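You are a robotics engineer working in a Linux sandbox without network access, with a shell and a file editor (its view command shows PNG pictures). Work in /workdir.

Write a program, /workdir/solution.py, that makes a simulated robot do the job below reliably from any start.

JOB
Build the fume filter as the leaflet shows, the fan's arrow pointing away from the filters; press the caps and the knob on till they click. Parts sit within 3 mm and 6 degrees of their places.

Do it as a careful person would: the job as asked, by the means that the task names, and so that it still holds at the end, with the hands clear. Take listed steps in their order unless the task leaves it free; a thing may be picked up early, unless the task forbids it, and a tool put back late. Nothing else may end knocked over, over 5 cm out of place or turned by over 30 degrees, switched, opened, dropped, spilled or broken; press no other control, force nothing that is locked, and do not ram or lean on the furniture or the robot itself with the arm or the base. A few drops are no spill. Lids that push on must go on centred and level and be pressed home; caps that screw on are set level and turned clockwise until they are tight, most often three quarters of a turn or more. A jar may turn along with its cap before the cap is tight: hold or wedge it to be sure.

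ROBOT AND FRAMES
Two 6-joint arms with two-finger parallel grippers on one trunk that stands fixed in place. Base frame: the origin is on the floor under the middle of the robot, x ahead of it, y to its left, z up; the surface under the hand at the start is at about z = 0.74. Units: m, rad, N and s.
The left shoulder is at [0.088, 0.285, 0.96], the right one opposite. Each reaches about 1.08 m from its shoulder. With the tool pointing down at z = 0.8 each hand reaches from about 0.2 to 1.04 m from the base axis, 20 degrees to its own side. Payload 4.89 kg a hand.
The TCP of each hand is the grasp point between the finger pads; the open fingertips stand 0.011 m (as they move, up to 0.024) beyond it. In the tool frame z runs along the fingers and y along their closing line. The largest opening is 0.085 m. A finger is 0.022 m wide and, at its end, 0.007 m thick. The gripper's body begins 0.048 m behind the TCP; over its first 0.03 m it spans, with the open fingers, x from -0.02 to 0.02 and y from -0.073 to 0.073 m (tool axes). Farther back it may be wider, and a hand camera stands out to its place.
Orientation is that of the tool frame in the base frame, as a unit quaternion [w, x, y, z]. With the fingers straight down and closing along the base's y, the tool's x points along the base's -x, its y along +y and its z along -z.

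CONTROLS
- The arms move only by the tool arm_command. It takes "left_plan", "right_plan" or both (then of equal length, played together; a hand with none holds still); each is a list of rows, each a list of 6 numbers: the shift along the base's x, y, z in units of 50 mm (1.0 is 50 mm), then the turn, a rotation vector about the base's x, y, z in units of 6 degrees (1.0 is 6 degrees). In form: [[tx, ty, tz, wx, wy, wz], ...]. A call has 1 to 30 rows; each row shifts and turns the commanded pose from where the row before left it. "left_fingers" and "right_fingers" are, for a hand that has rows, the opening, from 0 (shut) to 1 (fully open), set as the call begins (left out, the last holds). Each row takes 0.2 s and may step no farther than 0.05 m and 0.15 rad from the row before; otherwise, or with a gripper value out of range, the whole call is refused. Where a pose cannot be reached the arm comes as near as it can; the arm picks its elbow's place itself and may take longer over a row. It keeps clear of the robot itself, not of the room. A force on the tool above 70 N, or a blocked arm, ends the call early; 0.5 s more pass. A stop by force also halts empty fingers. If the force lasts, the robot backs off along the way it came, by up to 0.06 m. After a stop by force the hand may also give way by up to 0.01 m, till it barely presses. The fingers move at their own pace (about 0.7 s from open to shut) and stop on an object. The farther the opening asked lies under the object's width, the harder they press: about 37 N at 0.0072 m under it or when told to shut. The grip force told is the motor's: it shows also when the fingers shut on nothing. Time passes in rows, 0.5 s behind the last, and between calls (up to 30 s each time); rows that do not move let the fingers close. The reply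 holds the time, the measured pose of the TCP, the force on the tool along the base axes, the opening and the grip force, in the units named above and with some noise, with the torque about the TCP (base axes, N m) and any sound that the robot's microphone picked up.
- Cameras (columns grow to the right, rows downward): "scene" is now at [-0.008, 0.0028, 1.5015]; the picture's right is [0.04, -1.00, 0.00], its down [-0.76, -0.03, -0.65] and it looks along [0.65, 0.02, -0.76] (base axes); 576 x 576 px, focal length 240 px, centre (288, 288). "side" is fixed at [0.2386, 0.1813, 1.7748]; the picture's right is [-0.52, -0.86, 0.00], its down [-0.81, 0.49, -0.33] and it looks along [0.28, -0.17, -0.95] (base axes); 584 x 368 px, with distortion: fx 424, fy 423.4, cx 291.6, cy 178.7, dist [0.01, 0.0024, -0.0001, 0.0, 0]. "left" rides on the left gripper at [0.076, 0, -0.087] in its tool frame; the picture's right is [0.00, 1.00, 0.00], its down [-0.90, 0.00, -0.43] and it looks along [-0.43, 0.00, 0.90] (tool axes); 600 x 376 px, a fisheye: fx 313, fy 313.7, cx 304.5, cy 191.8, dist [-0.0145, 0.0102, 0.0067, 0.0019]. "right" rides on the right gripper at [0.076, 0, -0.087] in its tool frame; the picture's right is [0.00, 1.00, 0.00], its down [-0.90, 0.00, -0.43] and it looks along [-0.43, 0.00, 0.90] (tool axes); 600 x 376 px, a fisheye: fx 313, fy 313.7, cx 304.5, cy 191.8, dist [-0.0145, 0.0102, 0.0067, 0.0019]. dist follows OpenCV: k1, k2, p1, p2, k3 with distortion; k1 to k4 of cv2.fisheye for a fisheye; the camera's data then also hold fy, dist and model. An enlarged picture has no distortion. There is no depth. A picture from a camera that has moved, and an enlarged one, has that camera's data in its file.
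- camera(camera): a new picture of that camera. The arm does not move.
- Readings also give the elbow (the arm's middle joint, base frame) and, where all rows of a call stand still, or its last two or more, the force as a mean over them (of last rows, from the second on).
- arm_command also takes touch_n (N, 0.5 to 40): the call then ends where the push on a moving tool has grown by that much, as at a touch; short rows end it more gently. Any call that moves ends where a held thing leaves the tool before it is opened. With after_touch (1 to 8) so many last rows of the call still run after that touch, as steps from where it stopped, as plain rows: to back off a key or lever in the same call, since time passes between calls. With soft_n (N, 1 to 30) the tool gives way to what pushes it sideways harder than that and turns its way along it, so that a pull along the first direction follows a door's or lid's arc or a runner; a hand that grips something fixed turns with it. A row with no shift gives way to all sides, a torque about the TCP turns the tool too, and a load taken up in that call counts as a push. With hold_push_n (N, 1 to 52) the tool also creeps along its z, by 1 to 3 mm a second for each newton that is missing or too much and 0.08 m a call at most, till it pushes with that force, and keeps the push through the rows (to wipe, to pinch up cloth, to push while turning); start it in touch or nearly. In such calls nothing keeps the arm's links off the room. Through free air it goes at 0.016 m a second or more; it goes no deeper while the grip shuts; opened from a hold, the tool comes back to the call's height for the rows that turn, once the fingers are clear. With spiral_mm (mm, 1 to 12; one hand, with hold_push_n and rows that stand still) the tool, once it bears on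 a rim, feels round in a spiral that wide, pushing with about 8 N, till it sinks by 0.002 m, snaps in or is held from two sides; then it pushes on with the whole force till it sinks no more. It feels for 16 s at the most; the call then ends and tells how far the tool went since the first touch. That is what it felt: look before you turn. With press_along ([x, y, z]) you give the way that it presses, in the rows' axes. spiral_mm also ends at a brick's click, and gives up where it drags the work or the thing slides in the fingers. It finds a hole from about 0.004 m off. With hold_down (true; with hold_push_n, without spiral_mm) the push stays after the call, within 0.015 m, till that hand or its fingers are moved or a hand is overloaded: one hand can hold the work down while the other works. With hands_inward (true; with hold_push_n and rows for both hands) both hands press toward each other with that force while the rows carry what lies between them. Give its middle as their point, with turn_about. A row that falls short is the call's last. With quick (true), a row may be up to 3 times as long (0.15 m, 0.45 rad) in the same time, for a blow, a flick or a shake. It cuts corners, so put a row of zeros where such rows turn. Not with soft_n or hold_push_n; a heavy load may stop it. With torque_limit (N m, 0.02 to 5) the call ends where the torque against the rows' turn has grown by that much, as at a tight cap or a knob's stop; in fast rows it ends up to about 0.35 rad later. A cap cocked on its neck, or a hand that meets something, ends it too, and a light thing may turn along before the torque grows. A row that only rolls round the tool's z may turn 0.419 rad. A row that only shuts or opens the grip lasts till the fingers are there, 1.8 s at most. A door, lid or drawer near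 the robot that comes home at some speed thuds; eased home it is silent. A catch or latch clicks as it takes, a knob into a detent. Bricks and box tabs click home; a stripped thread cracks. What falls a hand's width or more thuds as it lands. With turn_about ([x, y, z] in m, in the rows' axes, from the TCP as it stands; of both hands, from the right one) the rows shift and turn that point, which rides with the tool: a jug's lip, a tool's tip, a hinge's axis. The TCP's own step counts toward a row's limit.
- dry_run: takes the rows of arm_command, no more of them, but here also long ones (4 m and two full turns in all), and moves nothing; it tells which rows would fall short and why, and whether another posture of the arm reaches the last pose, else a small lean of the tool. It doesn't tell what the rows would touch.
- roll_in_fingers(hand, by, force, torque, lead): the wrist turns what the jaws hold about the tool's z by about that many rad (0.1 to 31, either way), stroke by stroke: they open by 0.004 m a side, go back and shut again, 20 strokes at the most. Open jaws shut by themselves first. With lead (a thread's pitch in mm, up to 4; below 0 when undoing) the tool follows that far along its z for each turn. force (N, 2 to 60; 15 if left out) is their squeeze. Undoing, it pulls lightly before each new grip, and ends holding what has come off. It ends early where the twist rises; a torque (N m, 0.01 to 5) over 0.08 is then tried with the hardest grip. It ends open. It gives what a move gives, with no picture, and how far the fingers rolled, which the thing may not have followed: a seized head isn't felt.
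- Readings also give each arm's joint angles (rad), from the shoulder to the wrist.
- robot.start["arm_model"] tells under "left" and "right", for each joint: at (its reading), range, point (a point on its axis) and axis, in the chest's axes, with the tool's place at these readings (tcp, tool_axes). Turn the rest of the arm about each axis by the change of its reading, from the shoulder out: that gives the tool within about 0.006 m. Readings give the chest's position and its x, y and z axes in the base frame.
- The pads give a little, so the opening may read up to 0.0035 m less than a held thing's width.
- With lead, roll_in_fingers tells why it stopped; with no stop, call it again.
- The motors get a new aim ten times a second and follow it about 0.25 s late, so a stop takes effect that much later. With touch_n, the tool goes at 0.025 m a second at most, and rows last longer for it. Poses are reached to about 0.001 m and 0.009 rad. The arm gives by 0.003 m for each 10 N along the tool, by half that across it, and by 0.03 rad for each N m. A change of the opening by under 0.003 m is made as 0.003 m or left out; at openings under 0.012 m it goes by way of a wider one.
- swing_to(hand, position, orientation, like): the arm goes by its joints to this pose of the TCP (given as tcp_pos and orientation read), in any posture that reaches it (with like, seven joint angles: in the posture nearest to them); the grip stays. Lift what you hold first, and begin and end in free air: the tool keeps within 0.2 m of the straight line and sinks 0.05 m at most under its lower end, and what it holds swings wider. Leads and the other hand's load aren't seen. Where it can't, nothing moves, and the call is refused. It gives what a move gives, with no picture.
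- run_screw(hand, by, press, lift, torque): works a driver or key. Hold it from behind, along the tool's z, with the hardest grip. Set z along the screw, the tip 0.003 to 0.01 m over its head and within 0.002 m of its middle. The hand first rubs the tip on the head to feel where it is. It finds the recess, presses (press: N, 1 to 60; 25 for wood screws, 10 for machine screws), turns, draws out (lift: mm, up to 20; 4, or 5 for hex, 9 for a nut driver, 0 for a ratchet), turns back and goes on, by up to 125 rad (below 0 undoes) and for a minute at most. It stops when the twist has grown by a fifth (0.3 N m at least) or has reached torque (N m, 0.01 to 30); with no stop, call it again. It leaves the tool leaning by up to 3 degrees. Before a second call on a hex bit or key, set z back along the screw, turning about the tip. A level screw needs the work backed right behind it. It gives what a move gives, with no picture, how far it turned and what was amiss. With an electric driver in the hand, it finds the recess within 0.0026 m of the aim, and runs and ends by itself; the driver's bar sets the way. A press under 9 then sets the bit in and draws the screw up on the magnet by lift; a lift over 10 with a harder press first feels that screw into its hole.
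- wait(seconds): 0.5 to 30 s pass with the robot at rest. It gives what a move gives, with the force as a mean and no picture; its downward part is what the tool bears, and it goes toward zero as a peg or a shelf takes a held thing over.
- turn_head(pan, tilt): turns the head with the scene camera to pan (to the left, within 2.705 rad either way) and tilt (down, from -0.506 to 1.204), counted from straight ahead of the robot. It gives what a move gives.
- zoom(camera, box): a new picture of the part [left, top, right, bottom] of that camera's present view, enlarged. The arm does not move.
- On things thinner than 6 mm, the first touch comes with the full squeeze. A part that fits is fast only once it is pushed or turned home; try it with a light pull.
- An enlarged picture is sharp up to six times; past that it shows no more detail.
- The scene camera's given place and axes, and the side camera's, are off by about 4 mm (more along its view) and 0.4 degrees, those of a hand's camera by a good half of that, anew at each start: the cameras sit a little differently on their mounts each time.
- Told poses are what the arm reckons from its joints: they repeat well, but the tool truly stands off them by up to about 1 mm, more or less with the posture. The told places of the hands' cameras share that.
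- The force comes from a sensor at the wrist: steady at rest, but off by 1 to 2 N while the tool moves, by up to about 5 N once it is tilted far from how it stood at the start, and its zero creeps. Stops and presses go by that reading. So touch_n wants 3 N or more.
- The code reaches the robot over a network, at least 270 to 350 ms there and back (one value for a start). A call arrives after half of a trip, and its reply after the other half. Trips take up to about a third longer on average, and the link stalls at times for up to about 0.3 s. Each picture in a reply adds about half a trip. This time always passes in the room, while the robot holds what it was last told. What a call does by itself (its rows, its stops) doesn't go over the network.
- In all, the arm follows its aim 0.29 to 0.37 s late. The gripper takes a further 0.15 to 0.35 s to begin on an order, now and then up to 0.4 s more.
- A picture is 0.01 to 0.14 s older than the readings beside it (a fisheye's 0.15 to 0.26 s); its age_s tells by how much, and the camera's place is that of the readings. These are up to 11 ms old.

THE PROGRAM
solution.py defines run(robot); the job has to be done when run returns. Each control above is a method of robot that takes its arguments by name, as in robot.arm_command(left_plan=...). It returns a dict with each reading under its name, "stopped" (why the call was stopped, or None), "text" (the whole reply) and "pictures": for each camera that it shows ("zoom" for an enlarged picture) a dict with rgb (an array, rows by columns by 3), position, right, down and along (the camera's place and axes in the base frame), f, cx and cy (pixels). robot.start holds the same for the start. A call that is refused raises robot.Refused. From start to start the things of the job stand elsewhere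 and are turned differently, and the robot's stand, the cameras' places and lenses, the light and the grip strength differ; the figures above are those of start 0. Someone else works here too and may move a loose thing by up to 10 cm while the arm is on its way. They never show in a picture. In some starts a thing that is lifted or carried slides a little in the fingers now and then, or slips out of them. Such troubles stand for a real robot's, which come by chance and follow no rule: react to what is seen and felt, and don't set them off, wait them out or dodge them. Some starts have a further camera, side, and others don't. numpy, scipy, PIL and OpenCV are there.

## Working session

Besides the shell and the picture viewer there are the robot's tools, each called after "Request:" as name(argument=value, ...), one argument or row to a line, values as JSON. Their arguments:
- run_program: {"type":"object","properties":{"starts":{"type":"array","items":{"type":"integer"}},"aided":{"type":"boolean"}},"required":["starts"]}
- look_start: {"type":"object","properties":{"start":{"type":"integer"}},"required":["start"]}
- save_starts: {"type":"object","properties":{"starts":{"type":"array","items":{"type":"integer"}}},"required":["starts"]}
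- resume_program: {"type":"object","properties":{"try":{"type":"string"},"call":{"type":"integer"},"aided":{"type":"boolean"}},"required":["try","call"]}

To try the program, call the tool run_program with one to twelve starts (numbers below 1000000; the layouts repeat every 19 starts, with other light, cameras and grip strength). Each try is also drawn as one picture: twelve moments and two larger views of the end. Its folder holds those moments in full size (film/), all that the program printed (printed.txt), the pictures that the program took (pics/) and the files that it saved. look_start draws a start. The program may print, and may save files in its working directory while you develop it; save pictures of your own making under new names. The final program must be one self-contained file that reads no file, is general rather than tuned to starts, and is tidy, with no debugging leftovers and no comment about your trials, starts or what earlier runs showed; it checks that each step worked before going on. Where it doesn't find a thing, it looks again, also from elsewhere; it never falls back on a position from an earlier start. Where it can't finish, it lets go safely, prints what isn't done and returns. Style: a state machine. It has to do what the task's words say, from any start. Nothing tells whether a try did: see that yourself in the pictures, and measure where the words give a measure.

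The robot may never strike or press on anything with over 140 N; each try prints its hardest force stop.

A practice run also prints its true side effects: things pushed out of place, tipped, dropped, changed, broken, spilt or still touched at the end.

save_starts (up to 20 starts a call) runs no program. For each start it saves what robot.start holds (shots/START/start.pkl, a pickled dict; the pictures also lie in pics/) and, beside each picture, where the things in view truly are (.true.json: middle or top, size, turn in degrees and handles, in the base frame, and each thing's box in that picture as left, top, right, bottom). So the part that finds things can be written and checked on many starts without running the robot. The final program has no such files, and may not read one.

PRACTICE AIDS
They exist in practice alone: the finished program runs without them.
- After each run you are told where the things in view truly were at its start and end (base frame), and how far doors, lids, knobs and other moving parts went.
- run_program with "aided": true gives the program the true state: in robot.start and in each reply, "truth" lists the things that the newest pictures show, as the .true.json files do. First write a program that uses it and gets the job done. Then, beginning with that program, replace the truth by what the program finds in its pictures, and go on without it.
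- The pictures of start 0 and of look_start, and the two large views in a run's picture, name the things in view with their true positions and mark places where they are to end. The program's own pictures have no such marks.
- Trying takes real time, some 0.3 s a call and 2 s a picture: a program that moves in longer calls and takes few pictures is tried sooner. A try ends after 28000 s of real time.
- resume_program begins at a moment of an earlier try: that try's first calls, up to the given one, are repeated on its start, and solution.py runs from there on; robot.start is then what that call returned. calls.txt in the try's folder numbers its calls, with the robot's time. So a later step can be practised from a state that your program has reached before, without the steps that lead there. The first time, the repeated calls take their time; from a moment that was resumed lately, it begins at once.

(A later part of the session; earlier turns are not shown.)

```bash
cd /workdir && cat dev/src/00_geometry.py dev/src/10_models.py
```

```text
"""Builds the fume filter: finds each part with the cameras, carries it to the base and checks that it sits."""
import functools
import itertools
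from collections import Counter
from dataclasses import dataclass

import cv2
import numpy as np
from scipy.ndimage import gaussian_filter1d
from scipy.spatial.transform import Rotation

MM = 0.001
TABLE_Z = 0.74
TRAY = 9 * MM
X, Y, Z = np.eye(3)
AXES = (Z, -Z, X, -X, Y, -Y)
DOWN = np.diag([-1.0, 1.0, -1.0])


# ---------------------------------------------------------------- geometry

def turn(vector):
    return Rotation.from_rotvec(vector).as_matrix()


def turn_of(R):
    return Rotation.from_matrix(R).as_rotvec()


def pose(p=(0, 0, 0), R=np.eye(3)):
    T = np.eye(4)
    T[:3, :3], T[:3, 3] = R, p
    return T


def inverse(T):
    return pose(-T[:3, :3].T @ T[:3, 3], T[:3, :3].T)


def apply(T, points):
    return np.asarray(points) @ T[:3, :3].T + T[:3, 3]


def shifted(T, d):
    return pose(T[:3, 3] + d, T[:3, :3])


def unit(v):
    return v / np.maximum(np.linalg.norm(v, axis=-1, keepdims=True), 1e-12)


def wrap(angle):
    return (angle + np.pi) % (2 * np.pi) - np.pi


def heading(v):
    return np.arctan2(v[1], v[0])


def swing(a, b):
    """The shortest turn that takes direction a to direction b, as a rotation vector."""
    axis = np.cross(a, b)
    return unit(axis) * np.arctan2(np.linalg.norm(axis), a @ b)


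def upended(up):
    """A turn that points one of the six axes upward."""
    return turn(swing(up, Z) if up[2] > -0.9 else np.pi * X)


def upper_axis(T):
    return max(AXES, key=lambda axis: T[2, :3] @ axis)


def level(v):
    return unit(v * [1, 1, 0])


def nudged(T, step):
    return pose(T[:3, 3] + step[:3], turn(step[3:]) @ T[:3, :3])


def difference(A, B):
    """The shift and the turn that take pose B to pose A."""
    return np.r_[A[:3, 3] - B[:3, 3], turn_of(A[:3, :3] @ B[:3, :3].T)]


def near(A, B, shift, angle):
    off = difference(A, B)
    return np.linalg.norm(off[:3]) < shift and np.linalg.norm(off[3:]) < angle


def box(x0, x1, y0, y1, z0, z1):
    """A box from its limits in mm, as (pose, half sizes)."""
    low, high = np.array([x0, y0, z0]) * MM, np.array([x1, y1, z1]) * MM
    return pose((low + high) / 2), np.abs(high - low) / 2


def placed(T, boxes):
    return [(T @ B, half) for B, half in boxes]


def corners(boxes):
    signs = np.array(list(itertools.product((-1, 1), repeat=3)))
    return np.vstack([apply(B, signs * half) for B, half in boxes])


def skin(boxes, step):
    """Points spread over the surfaces of the boxes."""
    points = []
    for B, half in boxes:
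        grid = np.stack(np.meshgrid(*[np.linspace(-h, h, int(2 * h / step) + 2) for h in half]), -1).reshape(-1, 3)
        points.append(apply(B, grid[(np.abs(grid) > half - 1e-6).any(1)]))
    return np.vstack(points)


def distance(points, boxes, far=0.03):
    """The least distance from the points to the boxes (below 0 inside), up to far."""
    low, high = points.min(0), points.max(0)
    for B, half in boxes:
        extent = np.abs(B[:3, :3]) @ half + far
        if (B[:3, 3] + extent > low).all() and (B[:3, 3] - extent < high).all():
            q = np.abs((points - B[:3, 3]) @ B[:3, :3]) - half
            far = min(far, (np.linalg.norm(np.maximum(q, 0), axis=1) + np.minimum(q.max(1), 0)).min())
    return far


def entry(eye, rays, boxes, grow):
    """After how many of their lengths the rays from the eye enter one of the boxes (made larger by grow)."""
    first = np.full(len(rays), np.inf)
    for B, half in boxes:
        origin = (eye - B[:3, 3]) @ B[:3, :3]
        if (np.abs(origin) < half + grow).all():
            continue
        local = rays @ B[:3, :3] + 1e-12
        a, b = (-half - grow - origin) / local, (half + grow - origin) / local
        enter, leave = np.minimum(a, b).max(1), np.maximum(a, b).min(1)
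        first = np.where((enter < leave) & (leave > 0), np.minimum(first, enter), first)
    return first


def hidden(points, eye, boxes, grow):
    return entry(eye, points - eye, boxes, grow) < 1


# ---------------------------------------------------------------- models of the parts (mm)

# Colours as log(red / green), log(green / blue), their tolerance, and the least and most brightness.
COLOURS = {"wood": (0.14, 0.23, 0.16, 60, 300), "black": (0.0, 0.0, 0.25, -50, 100),
           "white": (-0.02, 0.0, 0.13, 110, 400), "glass": (-0.03, 0.12, 0.25, 40, 300),
           "blue": (-0.4, -0.47, 0.36, 25, 300), "yellow": (0.15, 1.1, 0.55, 50, 300),
           "red": (0.97, -0.08, 0.45, 40, 300), "teal": (-0.85, 0.0, 0.5, 25, 300),
           "orange": (0.62, 0.56, 0.29, 60, 300), "hole": (0.0, 0.0, 3.0, -50, 115)}
OWN = -1


# An edge sample is a row: its point, half its length, the normals of the two faces that meet there, the radius
# of the rounding, whether it gets darker (-1) or brighter (1) outward, and the colour on its inner side.

def edge(point, half, face, other, radius=0, shade=0, colour=None):
    return np.r_[point * MM, half * MM, face, other, radius * MM, shade, list(COLOURS).index(colour) if colour else OWN]


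def straight(a, b, face, other, step=8, **looks):
    a, b = np.array(a, float), np.array(b, float)
    count = int(np.linalg.norm(b - a) / step) + 1
    return [edge(a + (b - a) * (i + 0.5) / count, (b - a) / count * 0.4, face, other, **looks) for i in range(count)]


def polygon(points, z, face=Z, **looks):
    """The edges along an anticlockwise line of points in a level face."""
    return [row for a, b in zip(points, points[1:])
            for row in straight((*a, z), (*b, z), face, unit(np.cross([*np.subtract(b, a), 0], Z)), **looks)]


def frame(x0, x1, y0, y1, z, face=Z, radius=0, **looks):
    x0, x1, y0, y1 = x0 + radius, x1 - radius, y0 + radius, y1 - radius
    return polygon([(x0, y0), (x1, y0), (x1, y1), (x0, y1), (x0, y0)], z - radius * face[2], face, radius=radius, **looks)


def uprights(x, y, half, z0, z1, radius):
    """The upright edges of a square bar with rounded corners, which is round where radius is half."""
    return [row for a, b in itertools.product((-X, X), (-Y, Y)) for p in [np.array([x, y, 0]) + (half - radius) * (a + b)]
            for row in straight(p + z0 * Z, p + z1 * Z, a, b, radius=radius)]


def ring(x, y, z, radius, face=Z, count=8, **looks):
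    around = [turn(Z * 2 * np.pi * (i + 0.5) / count) @ X for i in range(count)]
    return [edge(np.array([x, y, z]) + radius * d, np.cross(Z, d) * radius * 1.5 / count, face, d, **looks) for d in around]


def marks(points, face, colour):
    """Spots whose colour tells which way round a part lies."""
    return [np.r_[np.array(point) * MM, face, list(COLOURS).index(colour)] for point in points]


def turned(edges, R):
    edges = np.array(edges)
    edges[:, :12] = (edges[:, :12].reshape(-1, 4, 3) @ R.T).reshape(-1, 12)
    return list(edges)


@dataclass(eq=False)
class Shape:
    """A kind of part about its middle, z up. folds: how often it looks the same in a turn about z (0: round)."""
    name: str
    size: tuple
    colour: str
    boxes: list
    edges: np.ndarray
    folds: int
    reversible: bool = False
    marks: tuple = ()

    def __post_init__(self):
        self.half = np.array(self.size) * MM / 2
        self.edges, self.marks = np.array(self.edges), np.reshape(self.marks, (-1, 7))
        self.edges[self.edges[:, 14] == OWN, 14] = list(COLOURS).index(self.colour)


RODS = [(x, y) for x in (-100, 100) for y in (-50, 50)]
PLATE, POST_TOP, LID_TOP, ROD_TOP = 12, 94, 100, 108.2
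SHAFT, COLLAR_TOP, SHAFT_TOP = (74, -92), 22, 31.5


def base_shape():
    edges = frame(-118, 118, -68, 68, PLATE, Z, 1.5) + frame(-118, 118, -68, 68, 0, -Z, 1.5)
    edges = [row for row in edges if not (row[1] < -60 * MM and -14 * MM < row[0] < 104 * MM)]
    edges += [row for row in frame(-10, 100, -112, -68, 20, Z, 1.5) if row[1] < -72 * MM]
    edges += frame(-5, 95, -108, -72, 20.3, shade=-1, colour="white")
    edges += ring(*SHAFT, SHAFT_TOP, 2.4) + ring(*SHAFT, COLLAR_TOP, 6, colour="white")
    boxes = [box(-117, 117, -67, 67, 0, PLATE - 1), box(-9, 99, -111, -69, 0, 19), box(-80, 80, -46, 46, 0, 19),
             box(SHAFT[0] - 2, SHAFT[0] + 2, SHAFT[1] - 2, SHAFT[1] + 2, 20, SHAFT_TOP - 1)]
    for x, y in RODS:
        edges += uprights(x, y, 2.45, 30, 106, 2.45) + ring(x, y, ROD_TOP, 1.5)
        boxes.append(box(x - 1.8, x + 1.8, y - 1.8, y + 1.8, PLATE, ROD_TOP - 1))
    for x, s in itertools.product((-58.5, -20.5, 11.5, 43.5), (-1, 1)):
        edges += straight((x + 6 * s, -36, 20), (x + 6 * s, 36, 20), Z, s * X, 12, shade=-1)
    return Shape("base", (236, 136, 0), "black", boxes, edges, 1)


def leaflet_shape():
    """Known by the line where it stands on the table; it leans back from there."""
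    edges = polygon([(0, 210), (0, -210)], 0) + polygon([(0, -210), (0, 210)], 0, colour="wood")
    boxes = [box(z * 0.55 - 20, 320 - z * 0.55, -220, 220, z - 30, z) for z in range(30, 271, 30)]
    return Shape("leaflet", (30, 420, 0), "white", boxes, edges, 1)


def post_shape():
    side = polygon([(5.1, -2.8), (5.1, 2.8)], 41, step=3)
    for z, face in ((41, Z), (-41, -Z)):
        for line in ([(10, -8.7), (10, -3.5)], [(10, 3.5), (10, 8.7)], [(8.3, 3.1), (9.8, 3.1)], [(9.8, -3.1), (8.3, -3.1)],
                     [(5.6, 3.6), (7.2, 5.1)], [(7.2, -5.1), (5.6, -3.6)]):
            side += polygon(line, z, face, step=3)
    side += polygon([(5.1, -2.8), (5.1, 2.8)], -41, -Z, step=3)
    for s in (-1, 1):
        side += straight((10, 3.1 * s, -41), (10, 3.1 * s, 41), X, -s * Y, 14)
    edges = [row for k in range(4) for row in turned(side, turn(k * np.pi / 2 * Z))] + uprights(0, 0, 10, -41, 41, 1.2)
    edges += ring(0, 0, 41, 2.85, shade=1, colour="black") + ring(0, 0, -41, 2.85, -Z, shade=1, colour="black")
    return Shape("post", (20, 20, 82), "white", [box(-9.7, 9.7, -9.7, 9.7, -41, 41)], edges, 4, True)


def slab_shape(name, size, colour, cut=0, drawing=(), spots=()):
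    """A cassette or panel, thin along x; cut is how far its corners are cut off."""
    x, y, z = np.array(size) / 2
    edges = list(drawing)
    for s, t in itertools.product((-1, 1), repeat=2):
        edges += straight((s * x, cut - y, t * z), (s * x, y - cut, t * z), t * Z, s * X)
        edges += straight((s * x, t * y, cut - z), (s * x, t * y, z - cut), t * Y, s * X)
        edges += straight((-x, s * (y - cut), t * z), (x, s * (y - cut), t * z), t * Z, unit(s * Y + t * Z * (cut > 0)), 2.4)
        if cut:
            edges += straight((-x, s * y, t * (z - cut)), (x, s * y, t * (z - cut)), s * Y, unit(s * Y + t * Z), 2.4)
    boxes = [box(-x, x, cut - y, y - cut, -z, z)] + [box(-x, x, -y, y, cut - z, z - cut)] * (cut > 0)
    return Shape(name, size, colour, boxes, edges, 1 if drawing else 2, not drawing, spots)


def lid_shape():
    edges = frame(-112, 112, -62, 62, -8) + frame(-112, 112, -62, 62, -14, -Z)
    edges += frame(-38, 38, -7, 7, 13.5, Z, 0.7, colour="black", step=4)
    edges += [row for x, y in RODS for row in ring(x, y, -8, 3.4, colour="black")]
    return Shape("lid", (224, 124, 28), "teal", [box(-112, 112, -62, 62, -14, -8), box(-37.5, 37.5, -6.5, 6.5, -8, 13)], edges, 2)


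def button_shape(name, radius, height, colour):
    """A knurled cap or knob with a bevelled top and a bore from below."""
    h, inner = height / 2, radius * 0.68
    edges = ring(0, 0, h, radius - 1.35, count=16) + ring(0, 0, h - 1.6, radius - 0.15, count=24)
    edges += ring(0, 0, -h, radius - 0.15, -Z, 24) + uprights(0, 0, radius - 0.1, -h, h - 1.6, radius - 0.1)
    boxes = [B for a in (0, np.pi / 4) for B in placed(pose(R=turn(a * Z)), [box(-inner, inner, -inner, inner, -h, h)])]
    spots = marks([(0, 0, h)], Z, colour) + marks([(0, 0, -h)], -Z, "hole")
    return Shape(name, (2 * radius, 2 * radius, height), colour, boxes, edges, 0, False, spots)


ARROW = polygon([(-10, -5), (0, -5), (0, -13), (11, 0), (0, 13), (0, 5), (-10, 5), (-10, -5)], 40.2,
                step=4, shade=-1, colour="white")
ARROW_SPOTS = (marks([(-3, 0, 40), (2.3, 7, 40), (2.3, -7, 40)], Z, "white") + marks([(-2.3, 8, 40), (-2.3, -8, 40)], Z, "red")
               + marks([(0, 0, -40)], -Z, "red") + marks([(0, 43, 0)], Y, "red") + marks([(0, -43, 0)], -Y, "red"))
BASE, LEAFLET, POST, LID = base_shape(), leaflet_shape(), post_shape(), lid_shape()
SCREEN = slab_shape("dust screen", (10, 86, 80), "blue")
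PLEATED = slab_shape("pleated filter", (22, 86, 80), "white")
CARBON = slab_shape("carbon cassette", (16, 86, 80), "yellow")
FAN = slab_shape("fan", (25, 86, 80), "red", drawing=ARROW, spots=ARROW_SPOTS)
GRILLE = slab_shape("end grille", (5, 88, 81), "teal", 2)
WINDOW = slab_shape("side window", (5, 188, 81), "glass", 2)
CAP = button_shape("cap", 8, 14, "orange")
KNOB = button_shape("knob", 10.9, 17, "white")


def place(x, y, z, across=False):
    return pose(np.array([x, y, z]) * MM, turn(across * np.pi / 2 * Z))


def assembly(parts):
    """The base with the parts on it as one shape; of those only the posts and the lid sit firmly enough to measure by."""
    edges, boxes = list(BASE.edges), list(BASE.boxes)
    for shape, T in parts:
        if shape in (POST, LID):
            edges += [np.r_[row[:3] + T[:3, 3], row[3:]] for row in turned(shape.edges, T[:3, :3])]
        if shape is not WINDOW:
            boxes += placed(T, shape.boxes)
    return Shape("assembly", BASE.size, BASE.colour, boxes, edges, 1)


# The leaflet's steps: each part and where its middle belongs on the base.
STEPS = ([(POST, place(x, y, PLATE + 41)) for x, y in RODS]
         + [(shape, place(x, 0, PLATE + 40))
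            for shape, x in ((SCREEN, -71.5), (PLEATED, -39.5), (CARBON, -4.5), (CARBON, 27.5), (FAN, 64))]
         + [(GRILLE, place(x, 0, PLATE + 40.5)) for x in (-100, 100)]
         + [(WINDOW, place(0, y, PLATE + 40.5, across=True)) for y in (-50, 50)]
         + [(LID, place(0, 0, POST_TOP + 14))]
         + [(CAP, place(x, y, LID_TOP + 7)) for x, y in RODS]
         + [(KNOB, place(*SHAFT, COLLAR_TOP + 8.5))])
```

```bash
cd /workdir && cat dev/src/20_vision.py
```

```text
# ---------------------------------------------------------------- pictures

def camera_pose(data):
    u, _, v = np.linalg.svd(np.array([data["right"], data["down"], data["along"]]).T)
    return pose(data["position"], u @ v)


def square_around(pixels, width, height):
    """A square zoom box around the pixels, inside the picture."""
    pixels = np.clip(pixels, 0, [width, height])
    low, high = pixels.min(0), pixels.max(0)
    side = int(np.clip((high - low).max() + 10, 60, height))
    left, top = np.clip((low + high - side) / 2, 0, [width - side, height - side]).astype(int).tolist()
    return [left, top, left + side, top + side]


def chroma(rgb):
    log = np.log(rgb + 10)
    return log[..., 0] - log[..., 1], log[..., 1] - log[..., 2]


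def greenness(rgb):
    u, v = chroma(rgb)
    return 0.7 * v - u


class Picture:
    """An enlarged (pinhole) picture, its camera, and the boxes of the gripper that stands in it."""

    def __init__(self, data, camera, blockers):
        self.rgb = data["rgb"].astype(np.float32)
        self.told, self.camera, self.blockers = camera_pose(data), camera, blockers
        self.f, self.centre = data["f"], np.array([data["cx"], data["cy"]]) - 0.5
        small = cv2.resize(self.rgb, (60, 60), interpolation=cv2.INTER_AREA)
        wood = small[self.likeness(small, "wood") > 0.3]
        self.green = np.percentile(greenness(wood), 40) if len(wood) > 100 else 0.02

    @property
    def pose(self):
        return self.told @ self.camera.correction

    def project(self, points):
        local = apply(inverse(self.pose), points)
        return self.f * local[..., :2] / np.maximum(local[..., 2:], 1e-3) + self.centre

    def holds(self, pixels, border=3):
        return ((pixels > border) & (pixels < np.array(self.rgb.shape[1::-1]) - 1 - border)).all(-1)

    def shows(self, points, others=()):
        seen = self.holds(self.project(points), 8)
        seen[seen] = ~hidden(points[seen], self.pose[:3, 3], self.blockers + list(others), 1 * MM)
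        return seen

    def sample(self, pixels):
        return cv2.remap(self.rgb, pixels.astype(np.float32), None, cv2.INTER_LINEAR, borderMode=cv2.BORDER_REPLICATE)

    def likeness(self, rgb, colour):
        """From 0 to 1, how well pixels have a colour. Glass is known by being greener than the wood."""
        u0, v0, tolerance, darkest, brightest = COLOURS[colour]
        (u, v), level = chroma(rgb), np.maximum(np.maximum(rgb[..., 0], rgb[..., 1]), rgb[..., 2])
        off = ((u - u0) ** 2 + (v - v0) ** 2) / tolerance ** 2
        like = np.clip(np.minimum(level - darkest, brightest - level) / 30 + 0.5, 0, 1) / (1 + off * off)
        return like * np.clip((greenness(rgb) - self.green - 0.015) / 0.045, 0, 1) if colour == "glass" else like

    def matches(self, rgb, colours):
        """The likeness of each row of pixels to its own colour, given by number."""
        like = np.zeros(rgb.shape[:-1])
        for i in np.unique(colours):
            like[colours == i] = self.likeness(rgb[colours == i], list(COLOURS)[int(i)])
        return like

    def flattened(self, origin, step, size, others):
        """The picture laid on a level grid that begins at origin, and where on the grid it has a free view."""
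        C, side = self.pose, len(self.rgb)
        K = np.array([[self.f, 0, self.centre[0]], [0, self.f, self.centre[1]], [0, 0, 1]])
        H = K @ C[:3, :3].T @ np.c_[step * X, step * Y, origin - C[:3, 3]]
        grid = np.mgrid[3:side:6, 3:side:6][::-1].reshape(2, -1).T
        rays = unit(np.c_[grid, np.ones(len(grid))] @ np.linalg.inv(K).T @ C[:3, :3].T)
        points = C[:3, 3] + rays * (origin[2] - C[2, 3]) / np.minimum(rays[:, 2:], -0.1)
        free = ~hidden(points, C[:3, 3], self.blockers + list(others), 0) & (rays[:, 2] < -0.35)
        free = cv2.resize(free.reshape(side // 6, -1).astype(np.float32), (side, side))
        rgb, free = (cv2.warpPerspective(layer, H, size, flags=cv2.INTER_LINEAR | cv2.WARP_INVERSE_MAP)
                     for layer in (self.rgb, free))
        return rgb, cv2.erode(free, np.ones((3, 3))) > 0.9


def outline(shape, T, picture, others=()):
    """The edges of a shape that the picture should show: points, half lengths, outward directions, which are rims."""
    R, eye, edges = T[:3, :3], picture.pose[:3, 3], shape.edges
    points, along, face, other = apply(T, edges[:, :3]), edges[:, 3:6] @ R.T, edges[:, 6:9] @ R.T, edges[:, 9:12] @ R.T
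    ray = unit(points - eye)
    a, b = -(face * ray).sum(1), -(other * ray).sum(1)
    out = unit(np.cross(along, ray))
    out *= np.where((out * (other - 0.01 * face)).sum(1) < 0, -1, 1)[:, None]
    points, marked = points + edges[:, 12:13] * out, edges[:, 13] != 0
    keep = np.where(marked, a > 0.1, (a * b < 0) | (edges[:, 12] == 0) & (np.minimum(a, b) > 0.12))
    keep &= np.abs((unit(along) * ray).sum(1)) < 0.985
    keep[keep] = picture.shows(points[keep], others)
    keep[keep] = ~hidden(points[keep], eye, placed(T, shape.boxes), -0.3 * MM)
    return points[keep], along[keep], out[keep], ((a * b < 0) & ~marked)[keep], keep


CHANNELS = np.array([[0.33, 0.34, 0.33], [0.8, -0.8, 0], [0.5, 0.5, -1.0]], np.float32).T


def probe(shape, T, picture, others, doubt):
    """Cuts across a shape's expected edges as far as its pose is in doubt.

    For each cut: how a step of the pose and of the camera moves it, the offsets (px) and weights
    of the clearest edges found on it, and the picture's scale there.
    """
    points, along, out, rim, keep = outline(shape, T, picture, others)
    if not len(points):
        return np.zeros((0, 12)), np.zeros((0, 6)), np.zeros((0, 6)), np.zeros(0)
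    pixels, C = picture.project(points), picture.pose
    tangent = picture.project(points + along) - pixels
    normal = unit(tangent)[:, ::-1] * [1, -1]
    normal *= np.sign(((picture.project(points + MM * out) - pixels) * normal).sum(1))[:, None]
    local = apply(inverse(C), points)
    scale = picture.f / local[:, 2]
    pull = np.c_[normal, -(normal * local[:, :2]).sum(1) / local[:, 2]] * scale[:, None]
    J = np.c_[pull @ C[:3, :3].T, np.cross(points - T[:3, 3], pull @ C[:3, :3].T), -pull, -np.cross(local, pull)]
    half = int(min(2.5 * np.linalg.norm(J[:, :6] @ doubt, axis=1).max(), 90)) + 7
    cut = pixels[:, None] + np.arange(-half, half + 1)[:, None] * normal[:, None]
    rgb = sum(picture.sample(cut + s * tangent[:, None]) for s in np.linspace(-1, 1, 5)) / 5
    light = (rgb / 255) ** 2.2
    slope = gaussian_filter1d(light @ CHANNELS, 1.2, axis=1, order=1)
    strength = np.linalg.norm(slope, axis=2)
    a, b, c = strength[:, :-2], strength[:, 1:-1], strength[:, 2:]
    contrast = strength / (gaussian_filter1d(light.mean(2), 2.0, axis=1) + 0.01) ** 0.8
    contrast *= (slope[..., 0] * shape.edges[keep, 13:14] >= 0) * picture.holds(cut)
    contrast = contrast[:, 1:-1] * (b > a) * (b >= c)
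    like = np.pad(picture.matches(gaussian_filter1d(rgb, 1.0, axis=1), shape.edges[keep, 14]), ((0, 0), (3, 3)), "edge")
    leaving = 0.2 + np.maximum(like[:, :-8] - like[:, 8:], 0) * rim[:, None]
    offsets = np.arange(1 - half, half) + np.clip(0.5 * (a - c) / np.minimum(a - 2 * b + c, -1e-9), -0.5, 0.5)
    merit = contrast ** 0.3 * leaving ** 0.6
    best = np.argsort(-merit / (1 + 0.3 * np.abs(offsets) / half), axis=1)[:, :6]
    weights = (1 - 1 / (1 + (contrast / 0.025) ** 2)) * merit / (merit.max(1, keepdims=True) + 1e-9)
    return J, np.take_along_axis(offsets, best, 1), np.take_along_axis(weights, best, 1), scale


def joined(cuts):
    return [np.concatenate(column) for column in zip(*cuts)]


def search(cuts, doubt):
    """The step within the doubt that puts the most cuts on edges, found by narrowing random draws."""
    J, offsets, weights, _ = (column[::len(cuts[0]) // 500 + 1] for column in cuts)
    J, rng, grid = J[:, :6] @ doubt, np.random.default_rng(0), np.arange(-100, 100.1, 0.5)
    draws = rng.normal(size=(2500, 6)) * 1.2
    for shrink in (0.35, 0.2, 0.12, 0.07, 0.04):
        width = np.hypot(0.8, shrink * np.linalg.norm(J, axis=1))[:, None, None]
        table = (weights[..., None] / (1 + ((grid - offsets[..., None]) / width) ** 2) ** 2).max(1)
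        places = np.clip(2 * draws @ J.T + 200.5, 0, 400).astype(int)
        score = table[np.arange(len(J)), places].mean(1) - 0.003 * (draws ** 2).sum(1)
        best = draws[np.argsort(-score)[:40]]
        draws = np.vstack([best, np.repeat(best, 25, axis=0) + rng.normal(size=(1000, 6)) * shrink])
    return doubt @ best[0]


def solve(cuts, expected, width, stiffness, gone):
    """Robust least squares for the step that puts the cuts on their edges; gives it and how well each cut agrees."""
    J, offsets, weights, scale = cuts
    J, rows = J[:, :len(gone)], np.arange(len(J))
    for _ in range(4):
        agree = weights / (1 + ((offsets - expected[:, None]) / np.hypot(1.2, width * scale)[:, None]) ** 2) ** 2
        best = agree.argmax(1)
        w = agree[rows, best] / np.hypot(0.8, 0.3 * MM * scale) ** 2
        step = np.linalg.solve(J.T @ (J * w[:, None]) + stiffness, J.T @ (w * offsets[rows, best]) - stiffness @ gone)
        expected = J @ step
    return step, agree[rows, best]


def fit(shape, start, pictures, spread, others=(), axes=np.eye(3)):
    """Moves a shape till its edges lie on those of the pictures; gives its pose and the share of edges borne out.

    spread tells how far the start may be off: three shifts in mm and three turns in degrees, along the axes.
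    """
    doubt = np.kron(np.eye(2), axes) * np.r_[np.array(spread[:3]) * MM, np.radians(spread[3:])]
    stiffness, T = np.linalg.inv(doubt @ doubt.T), start
    for share, width in ((1, None), (0.3, None), (0.1, 0.8), (0.05, 0.5), (0.02, 0.4)):
        cuts = joined([probe(shape, T, picture, others, doubt * share) for picture in pictures])
        if len(cuts[0]) < 6:
            return start, 0.0
        if width is None:
            T = nudged(T, search(cuts, doubt * share))
        else:
            step, agree = solve(cuts, np.zeros(len(cuts[0])), width * MM, stiffness, difference(T, start))
            T = nudged(T, step)
    return T, float(agree.mean())


def calibrate(camera, pictures, T, doubt):
    """Fits the camera's mounting together with the base's pose, which is known within doubt (mm, degrees)."""
    seen = [fit(BASE, T, [picture], (5, 5, 3, 0.3, 0.3, 1.5)) for picture in pictures]
    sigma = np.r_[np.array(doubt[:3]) * MM, np.radians(doubt[3:]), [3 * MM] * 3, [0.006] * 3]
    kept = [(picture, own) for picture, (own, support) in zip(pictures, seen) if support > 0.3]
    for width in (1.0, 0.6, 0.4, 0.4) if kept else ():
        cuts = [probe(BASE, own, picture, (), np.zeros((6, 6))) for picture, own in kept]
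        ahead = np.concatenate([cut[0][:, :6] @ difference(own, T) for cut, (_, own) in zip(cuts, kept)])
        cuts = joined(cuts)
        cuts[1] += ahead[:, None]
        gone = np.r_[np.zeros(6), difference(camera.correction, np.eye(4))]
        step, _ = solve(cuts, ahead, width * MM, np.diag(sigma ** -2.0), gone)
        T, camera.correction = nudged(T, step[:6]), camera.correction @ nudged(np.eye(4), step[6:])
        kept = [(picture, T) for picture, _ in kept]
    return T, len(kept)
```

```bash
cd /workdir && cat dev/src/25_search.py
```

```text
# ---------------------------------------------------------------- finding things

SEEN, SURE = 0.45, 0.6
# Parts whose edges are faint score lower than the others by about this factor.
FAINT = {WINDOW: 0.8, CAP: 0.85, KNOB: 0.7}


def upper_face(shape, R):
    """For a shape that rests turned by R: the height of its upper face and the edges around that face."""
    edges = np.array(turned(shape.edges, R))
    swap = edges[:, 11] > 0.9
    edges[swap, 6:12] = edges[swap][:, [9, 10, 11, 6, 7, 8]]
    edges = edges[edges[:, 8] > 0.9]
    edges[:, :3] += edges[:, 12:13] * (edges[:, 6:9] + edges[:, 9:12])
    top = np.median(edges[:, 2])
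    edges = edges[np.abs(edges[:, 2] - top) < 9 * MM]
    edges[:, 9:12] = level(edges[:, 9:12])
    return top, edges, edges[:, :3] - (0.9 if shape is POST else 2.2) * MM * edges[:, 9:12]


def tint(shape, T, pictures, others=()):
    """How well the pictures show a shape's colours: on its upper face or, for glass and round parts, within its outline."""
    values = []
    for picture in pictures:
        if shape is WINDOW or not shape.folds:
            points, along, out, rim, _ = outline(shape, T, picture, others)
            if not rim.any():
                continue
            inside, outside = (sum(picture.sample(picture.project(points + side * d * MM * out + s * along)[None])[0]
                                   for d in (1.5, 3) for s in (-1, 0, 1))[rim] / 6 for side in (-1, 1))
            if shape is WINDOW:
                values += list(1.5 * np.clip((greenness(inside) - greenness(outside)) / 0.04, -1, 1))
            else:
                values += list(picture.likeness(inside, shape.colour) * (1 - picture.likeness(outside, shape.colour)))
        else:
            R = upended(upper_axis(T))
            _, edges, spots = upper_face(shape, R)
            spots = apply(T, spots @ R)
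            rgb = picture.sample(picture.project(spots)[None])[0]
            values += list(picture.matches(rgb, edges[:, 14])[picture.shows(spots, others)])
    return max(float(np.mean(values)), 0.0) if len(values) > 5 else 0.0


def marked(shape, T, pictures, others=()):
    """How well the spots that tell a shape's way round have their colours; None where none is in view."""
    points, faces, values = apply(T, shape.marks[:, :3]), shape.marks[:, 3:6] @ T[:3, :3].T, []
    for picture in pictures if len(points) else ():
        seen = picture.shows(points, others) & ((unit(picture.pose[:3, 3] - points) * faces).sum(1) > 0.3)
        values += list(picture.matches(picture.sample(picture.project(points)[None])[0], shape.marks[:, 6])[seen])
    return float(np.mean(values)) if values else None


def sight(shape, start, pictures, spread, others):
    """Fits a shape near a pose; gives the pose and how convincing it is (SEEN and more for a part that is there)."""
    T, support = fit(shape, start, pictures, spread, others)
    spots = marked(shape, T, pictures, others)
    colours = min(tint(shape, T, pictures, others) / 0.8, 1) * (1 if spots is None else min(0.2 + spots, 1))
    return T, support * colours / FAINT.get(shape, 1)


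def likely_places(shape, R, floor, pictures, low, high, others=(), count=6):
    """The poses on a floor, turned by R and any yaw, where the pictures best show a shape's upper face."""
    top, edges, spots = upper_face(shape, R)
    middle = floor + np.abs(R[2]) @ shape.half
    step = (2.5 if np.ptp(spots[:, :2], axis=0).prod() > 0.01 or shape is LEAFLET else 1.25) * MM
    radius = np.linalg.norm(spots[:, :2], axis=1).max() + 6 * step
    origin, size = np.r_[np.array(low) - radius, middle + top], tuple(((np.subtract(high, low) + 2 * radius) / step).astype(int))
    colours = np.unique(edges[:, 14]).astype(int)
    layers, views = np.zeros((size[1], size[0], 2 + len(colours)), np.float32), np.full(size[::-1], 0.01, np.float32)
    for picture in pictures:
        rgb, free = picture.flattened(origin, step, size, others)
        if not free.any():
            continue
        x, y, width, height = cv2.boundingRect(free.astype(np.uint8))
        part = np.s_[y:y + height, x:x + width]
        log = cv2.GaussianBlur(np.log(rgb[part] + 25) @ (CHANNELS * np.float32([1, 2, 2])), (0, 0), 0.7)
        gx, gy = cv2.Sobel(log, -1, 1, 0, scale=1 / 8), cv2.Sobel(log, -1, 0, 1, scale=1 / 8)
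        xx, yy, xy = (cv2.transform(product, np.ones((1, 3))) for product in (gx * gx, gy * gy, gx * gy))
        energy = xx + yy + 0.03 ** 2
        smooth = cv2.GaussianBlur(rgb[part], (0, 0), 0.6)
        found = [(xx - yy) / energy, 2 * xy / energy] + [picture.likeness(smooth, list(COLOURS)[i]) for i in colours]
        layers[part] += np.dstack(found) * free[part][..., None]
        views[part] += free[part]
    layers /= views[..., None]
    own = layers[..., 2 + list(colours).index(list(COLOURS).index(shape.colour))]
    span = int(np.ptp(spots[:, :2], axis=0).min() / step) + 3
    seeds = cv2.blur(own ** 2, (span, span)) > 0.08
    rim = int(radius / step) + 1
    seeds[:rim], seeds[-rim:], seeds[:, :rim], seeds[:, -rim:] = False, False, False, False
    seeds = np.flatnonzero(seeds)
    if not len(seeds):
        return []
    edges, spots = edges[::len(edges) // 70 + 1], spots[::len(edges) // 70 + 1]
    layer, flat = 2 + np.searchsorted(colours, edges[:, 14]), layers.reshape(-1, layers.shape[2])
    folds = shape.folds if abs(R[2, 2]) > 0.9 else 2 if shape.reversible else 1
    yaws = np.arange(0, 2 * np.pi / folds, 2.2 * step / radius) if folds else [0.0]
    scores = np.zeros((len(yaws), len(seeds)))
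    for k, yaw in enumerate(yaws):
        on, inside, outside = (np.round(points @ turn(yaw * Z).T / step).astype(int) @ [1, size[0], 0]
                               for points in (edges[:, :3], spots, edges[:, :3] + 2.5 * step * edges[:, 9:12]))
        hopeful = np.flatnonzero(flat[seeds[:, None] + inside[::6], layer[::6]].mean(1) > 0.3)
        angle, places = 2 * (np.arctan2(edges[:, 10], edges[:, 9]) + yaw), seeds[hopeful, None]
        sharp = np.maximum(flat[places + on, 0] * np.cos(angle) + flat[places + on, 1] * np.sin(angle), 0)
        scores[k, hopeful] = (np.sqrt(sharp) * flat[places + inside, layer] * (1 - 0.7 * flat[places + outside, layer] ** 2)).mean(1)
    points = origin + np.c_[seeds % size[0], seeds // size[0], 0 * seeds] * step - top * Z
    best, which, poses = scores.max(0), scores.argmax(0), []
    while len(poses) < count and best.max() > 0.1:
        i = best.argmax()
        poses.append((best[i], pose(points[i], turn(yaws[which[i]] * Z) @ R)))
        best[np.linalg.norm(points - points[i], axis=1) < max(radius / 2, 12 * MM)] = 0
    return poses


class Sketch:
    """A picture's edges, as straight segments and as a map for each direction, and how far it sees before known things."""
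    BINS = 12

    def __init__(self, picture, others):
        self.picture, self.eye, self.side = picture, picture.pose[:3, 3], len(picture.rgb)
        light = cv2.GaussianBlur((picture.rgb / 255) ** 2.2, (0, 0), 1.1)
        gx, gy = (cv2.Sobel(light @ CHANNELS, -1, dx, 1 - dx, scale=1 / 8) for dx in (1, 0))
        xx, yy, xy = (cv2.GaussianBlur(product.sum(2), (0, 0), 0.6) for product in (gx * gx, gy * gy, gx * gy))
        contrast, angle = np.sqrt(xx + yy) / (light.mean(2) + 0.01) ** 0.8, np.arctan2(2 * xy, xx - yy) / 2
        pixels, normal = np.mgrid[:self.side, :self.side][::-1].transpose(1, 2, 0), np.dstack([np.cos(angle), np.sin(angle)])
        beside = [cv2.remap(contrast, (pixels + s * normal).astype(np.float32), None, cv2.INTER_LINEAR) for s in (-1, 1)]
        weight = (contrast >= np.maximum(*beside)) * (1 - 1 / (1 + (contrast / 0.025) ** 2))
        self.depth = entry(self.eye, self.rays(pixels[2::4, 2::4].reshape(-1, 2)), picture.blockers + list(others), 1 * MM)
        self.maps, segments = [], []
        for k in range(self.BINS):
            own = (weight * (np.cos(2 * (angle - k * np.pi / self.BINS)) > 0.88)).astype(np.float32)
            spread = np.maximum.reduce([cv2.dilate(own, np.ones((n, n))) * share for n, share in ((3, 1), (5, 0.75), (7, 0.45), (11, 0.2))])
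            self.maps.append(spread - 0.5 * cv2.blur(spread, (25, 25)))
            _, labels, stats, _ = cv2.connectedComponentsWithStats((own > 0.2).astype(np.uint8))
            for i in 1 + np.flatnonzero(stats[1:, 4] > 25):
                x, y, width, height, _ = stats[i]
                points = np.argwhere(labels[y:y + height, x:x + width] == i)[:, ::-1] + [x, y]
                along = np.linalg.svd(points - points.mean(0), full_matrices=False)[2][0]
                reach = (points - points.mean(0)) @ along
                segments.append(points.mean(0) + np.outer([reach.min(), reach.max()], along))
        self.maps, self.segments = np.array(self.maps), self.rays(np.reshape(segments, (-1, 2))).reshape(-1, 2, 3)

    def rays(self, pixels):
        return unit(np.c_[(pixels - self.picture.centre) / self.picture.f, np.ones(len(pixels))] @ self.picture.pose[:3, :3].T)

    def read(self, points, along):
        """How clear an edge there is at each point in the given direction, and which of the points are in view."""
        pixels = self.picture.project(points)
        dx, dy = (self.picture.project(points + along) - pixels).T
        x, y = np.clip(pixels + 0.5, 0, self.side - 1).astype(int).T
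        seen = self.picture.holds(pixels) & (np.linalg.norm(points - self.eye, axis=1) < self.depth[y // 4 * (self.side // 4) + x // 4])
        return self.maps[np.round(np.arctan2(dx, -dy) / np.pi * self.BINS).astype(int) % self.BINS, y, x] * seen, seen

    def rate(self, edges, places, turns):
        """For many poses of a box at once, how well its edges lie on those of the picture."""
        eyes = np.einsum("ni,nij->nj", self.eye - places, turns)
        facing = [eyes @ edges[:, i:i + 3].T > (edges[:, :3] * edges[:, i:i + 3]).sum(1) for i in (6, 9)]
        n, m = np.nonzero(facing[0] | facing[1])
        points, along = (np.einsum("nij,nj->ni", turns[n], edges[m, i:i + 3]) for i in (0, 3))
        clear, seen = self.read(places[n] + points, along)
        return np.bincount(n, clear, len(places)) / (np.bincount(n, 0.3 + 0.7 * seen, len(places)) + 1e-9)


def strange_lines(sketches, low, high):
    """The ends of straight edges in space that all pictures agree on and that belong to no known thing, table or tray."""
    found = []
    for a, b in itertools.permutations(sketches, 2):
        planes = unit(np.cross(b.segments[:, 0], b.segments[:, 1]))
        depths = (planes @ (b.eye - a.eye))[:, None] / (np.einsum("sei,ti->ste", a.segments, planes) + 1e-12)
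        ends = (a.eye + a.segments[:, None] * depths[..., None]).reshape(-1, 2, 3)
        heights, length = ends[..., 2] - TABLE_Z, np.linalg.norm(ends[:, 0] - ends[:, 1], axis=1)
        keep = (ends[..., :2] > low).all((1, 2)) & (ends[..., :2] < high).all((1, 2)) & (length > 0.02) & (length < 0.2)
        keep &= (heights.min(1) > -2 * MM) & (heights.max(1) > 3 * MM) & (heights.max(1) < 0.2) & (np.abs(heights - TRAY).max(1) > 2 * MM)
        found.append(ends[keep])
    ends = np.vstack(found)
    along = np.repeat(ends[:, 1] - ends[:, 0], 12, axis=0)
    points = np.repeat(ends[:, 0], 12, axis=0) + along * np.tile(np.linspace(0.05, 0.95, 12), len(ends))[:, None]
    clear = np.sort([sketch.read(points, 0.05 * along)[0].reshape(-1, 12).mean(1) for sketch in sketches], axis=0)
    score, lines = np.maximum(clear, 0.1).prod(0) * np.linalg.norm(along[::12], axis=1) ** 0.7, []
    while len(lines) < 70 and score.max(initial=0) > 0:
        lines.append(ends[score.argmax()])
        way = unit(lines[-1][1] - lines[-1][0])
        score[np.linalg.norm(np.cross(ends - lines[-1][0], way), axis=2).max(1) < 4 * MM] = 0
    return lines


def tumbled(shape, sketches, lines, count):
    """Rough poses of a box-like shape that lies any way at all: hung by one of its edges on each line and swung around it."""
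    centre, half = shape.boxes[0][0][:3, 3], np.abs(corners(shape.boxes[:1 + (shape is not LID)]) - shape.boxes[0][0][:3, 3]).max(0)
    edges, rng = slab_shape("", 2 * half / MM, shape.colour).edges, np.random.default_rng(0)
    edges = edges[np.linalg.norm(edges[:, 3:6], axis=1) > 2 * MM]
    edges = edges[np.linspace(0, len(edges) - 1, 40).astype(int)]

    def best(places, turns, keep):
        above = places[:, 2] - np.abs(turns[:, 2]) @ half > TABLE_Z - 3 * MM
        score = np.full(len(places), -1.0)
        score[above] = sum(sketch.rate(edges, places[above], turns[above]) for sketch in sketches) / len(sketches)
        order = np.argsort(-score)[:keep]
        return score[order], places[order], turns[order]

    found = []
    for a, b in lines:
        way, length, places, turns = unit(b - a), np.linalg.norm(b - a), [], []
        for axis in [axis for axis in AXES if abs(axis @ half) > max(0.02, length / 2 - 0.005)]:
            swung = turn(np.outer(np.radians(np.arange(0, 360, 4)), way)) @ turn(swing(axis, way))
            room = abs(axis @ half) - length / 2
            for slide in np.linspace(-room, room, min(int(abs(room) / 0.004) + 1, 5)):
                places.append((a + b) / 2 + slide * way - swung @ (half * (axis == 0)))
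                turns.append(swung)
        if places:
            found.append(best(np.vstack(places), np.vstack(turns), 3))
    poses = []
    for score, places, turns in sorted(found, key=lambda draws: -draws[0][0])[:4 * count]:
        for size in (4 * MM, 2.5 * MM, 1.5 * MM, 1 * MM):
            copies, jolt = np.arange(300) % len(places), rng.normal(size=(300, 6)) * size * (np.arange(300) >= len(places))[:, None]
            score, places, turns = best(places[copies] + jolt[:, :3] * 0.6, turn(jolt[:, 3:] * 0.6 / half.max()) @ turns[copies], 10)
        poses.append((score[0], pose(places[0] - turns[0] @ centre, turns[0])))
    poses.sort(key=lambda found: -found[0])
    return [(s, T) for i, (s, T) in enumerate(poses) if all(np.linalg.norm(T[:3, 3] - K[:3, 3]) > 3 * MM for _, K in poses[:i])][:count]


@dataclass(eq=False)
class Part:
    """A loose part, how convincingly it was seen, and points on the rails, pins or other clutter around it."""
    shape: Shape
    pose: np.ndarray
    merit: float
    clutter: np.ndarray

    @property
    def boxes(self):
        return placed(self.pose, self.shape.boxes)


def bottom(shape, T):
    up = np.abs(T[2, :3])
    return T[2, 3] - (up if shape.folds else np.array([np.hypot(up[0], up[1]), 0, up[2]])) @ shape.half


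def core(shape, T):
    """Points a little inside a shape's surface."""
    return apply(T, skin([(B, half - 2.4 * MM) for B, half in shape.boxes], 4 * MM))


def rested(shape, T):
    """The pose made exactly level on the table or a tray, where it is nearly so."""
    if not shape.folds and abs(T[2, 2]) < 0.7:
        T = T @ pose(R=turn(wrap(4 * heading(T[2, :3])) / 4 * Z))
    lean = swing(T[:3, :3] @ upper_axis(T), Z)
    flat = pose(T[:3, 3], turn(lean) @ T[:3, :3])
    sink = min((floor - bottom(shape, flat) for floor in (TABLE_Z, TABLE_Z + TRAY)), key=abs)
    return shifted(flat, sink * Z) if np.linalg.norm(lean) < np.radians(3) and abs(sink) < 3.5 * MM else T


def clutter_around(shape, T, pictures, others, count=80):
    """Points around a part, a little above its floor, where no picture shows bare wood."""
    origin, others = np.r_[T[:2, 3] - count * MM, bottom(shape, T)], list(others) + placed(T, shape.boxes)
    seen, bare = np.zeros((2, count, count), bool)
    for picture in pictures:
        rgb, free = picture.flattened(origin, 2 * MM, (count, count), others)
        seen |= free
        bare |= free & (picture.likeness(rgb, "wood") > 0.3)
    rows, columns = np.nonzero(seen & ~bare)
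    return origin + np.c_[2 * columns, 2 * rows, np.full(len(rows), 14)] * MM


def guesses(shape, up, floor, pictures, low, high, others, count):
    """Rough poses of a shape that rests with one of its axes up. A round part shows as a spot however it lies."""
    if shape.folds:
        return [T for score, T in likely_places(shape, upended(up), floor, pictures, low, high, others, count) if score > 0.22]
    return [pose(np.r_[T[:2, 3], floor + abs(up @ shape.half)], turn(yaw * Z) @ upended(up))
            for _, T in likely_places(shape, np.eye(3), floor, pictures, low, high, others, count)
            for yaw in (np.radians(np.arange(0, 360, 30)) if up[0] else [0])]


def find(shape, count, pictures, low, high, floors, others, accept):
    """Up to count parts of one shape that the pictures show between two corners and that accept lets pass."""
    ups = [Z] if shape is LID else [Z, -Z, X] if not shape.folds else [Z, X, Y] if shape.reversible else AXES
    sightings, kept = [], []
    for up in ups:
        spread = (3, 3, 4, 5, 5, 4) if shape.folds else (3, 3, 1.5, 1, 1, 12 if up[0] else 0.1)
        for floor in floors:
            for start in guesses(shape, up, floor, pictures, low, high, others, 14 if shape is WINDOW else count + 5):
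                if accept(shape, start, -3 * MM) and not any(merit > SURE and near(start, T, 0.012, np.pi) for T, merit in kept):
                    sightings.append(sight(shape, start, pictures, spread, others))
        kept = []
        for T, merit in sorted(sightings, key=lambda sighting: -sighting[1]):
            if merit > SEEN and accept(shape, T, 0) and all(distance(core(shape, T), placed(K, shape.boxes)) > 0 for K, _ in kept):
                kept.append((T, merit))
        if sum(merit > SURE for _, merit in kept) >= count:
            break
    return [Part(shape, rested(shape, T), merit, clutter_around(shape, T, pictures, others)) for T, merit in kept[:count]]
```

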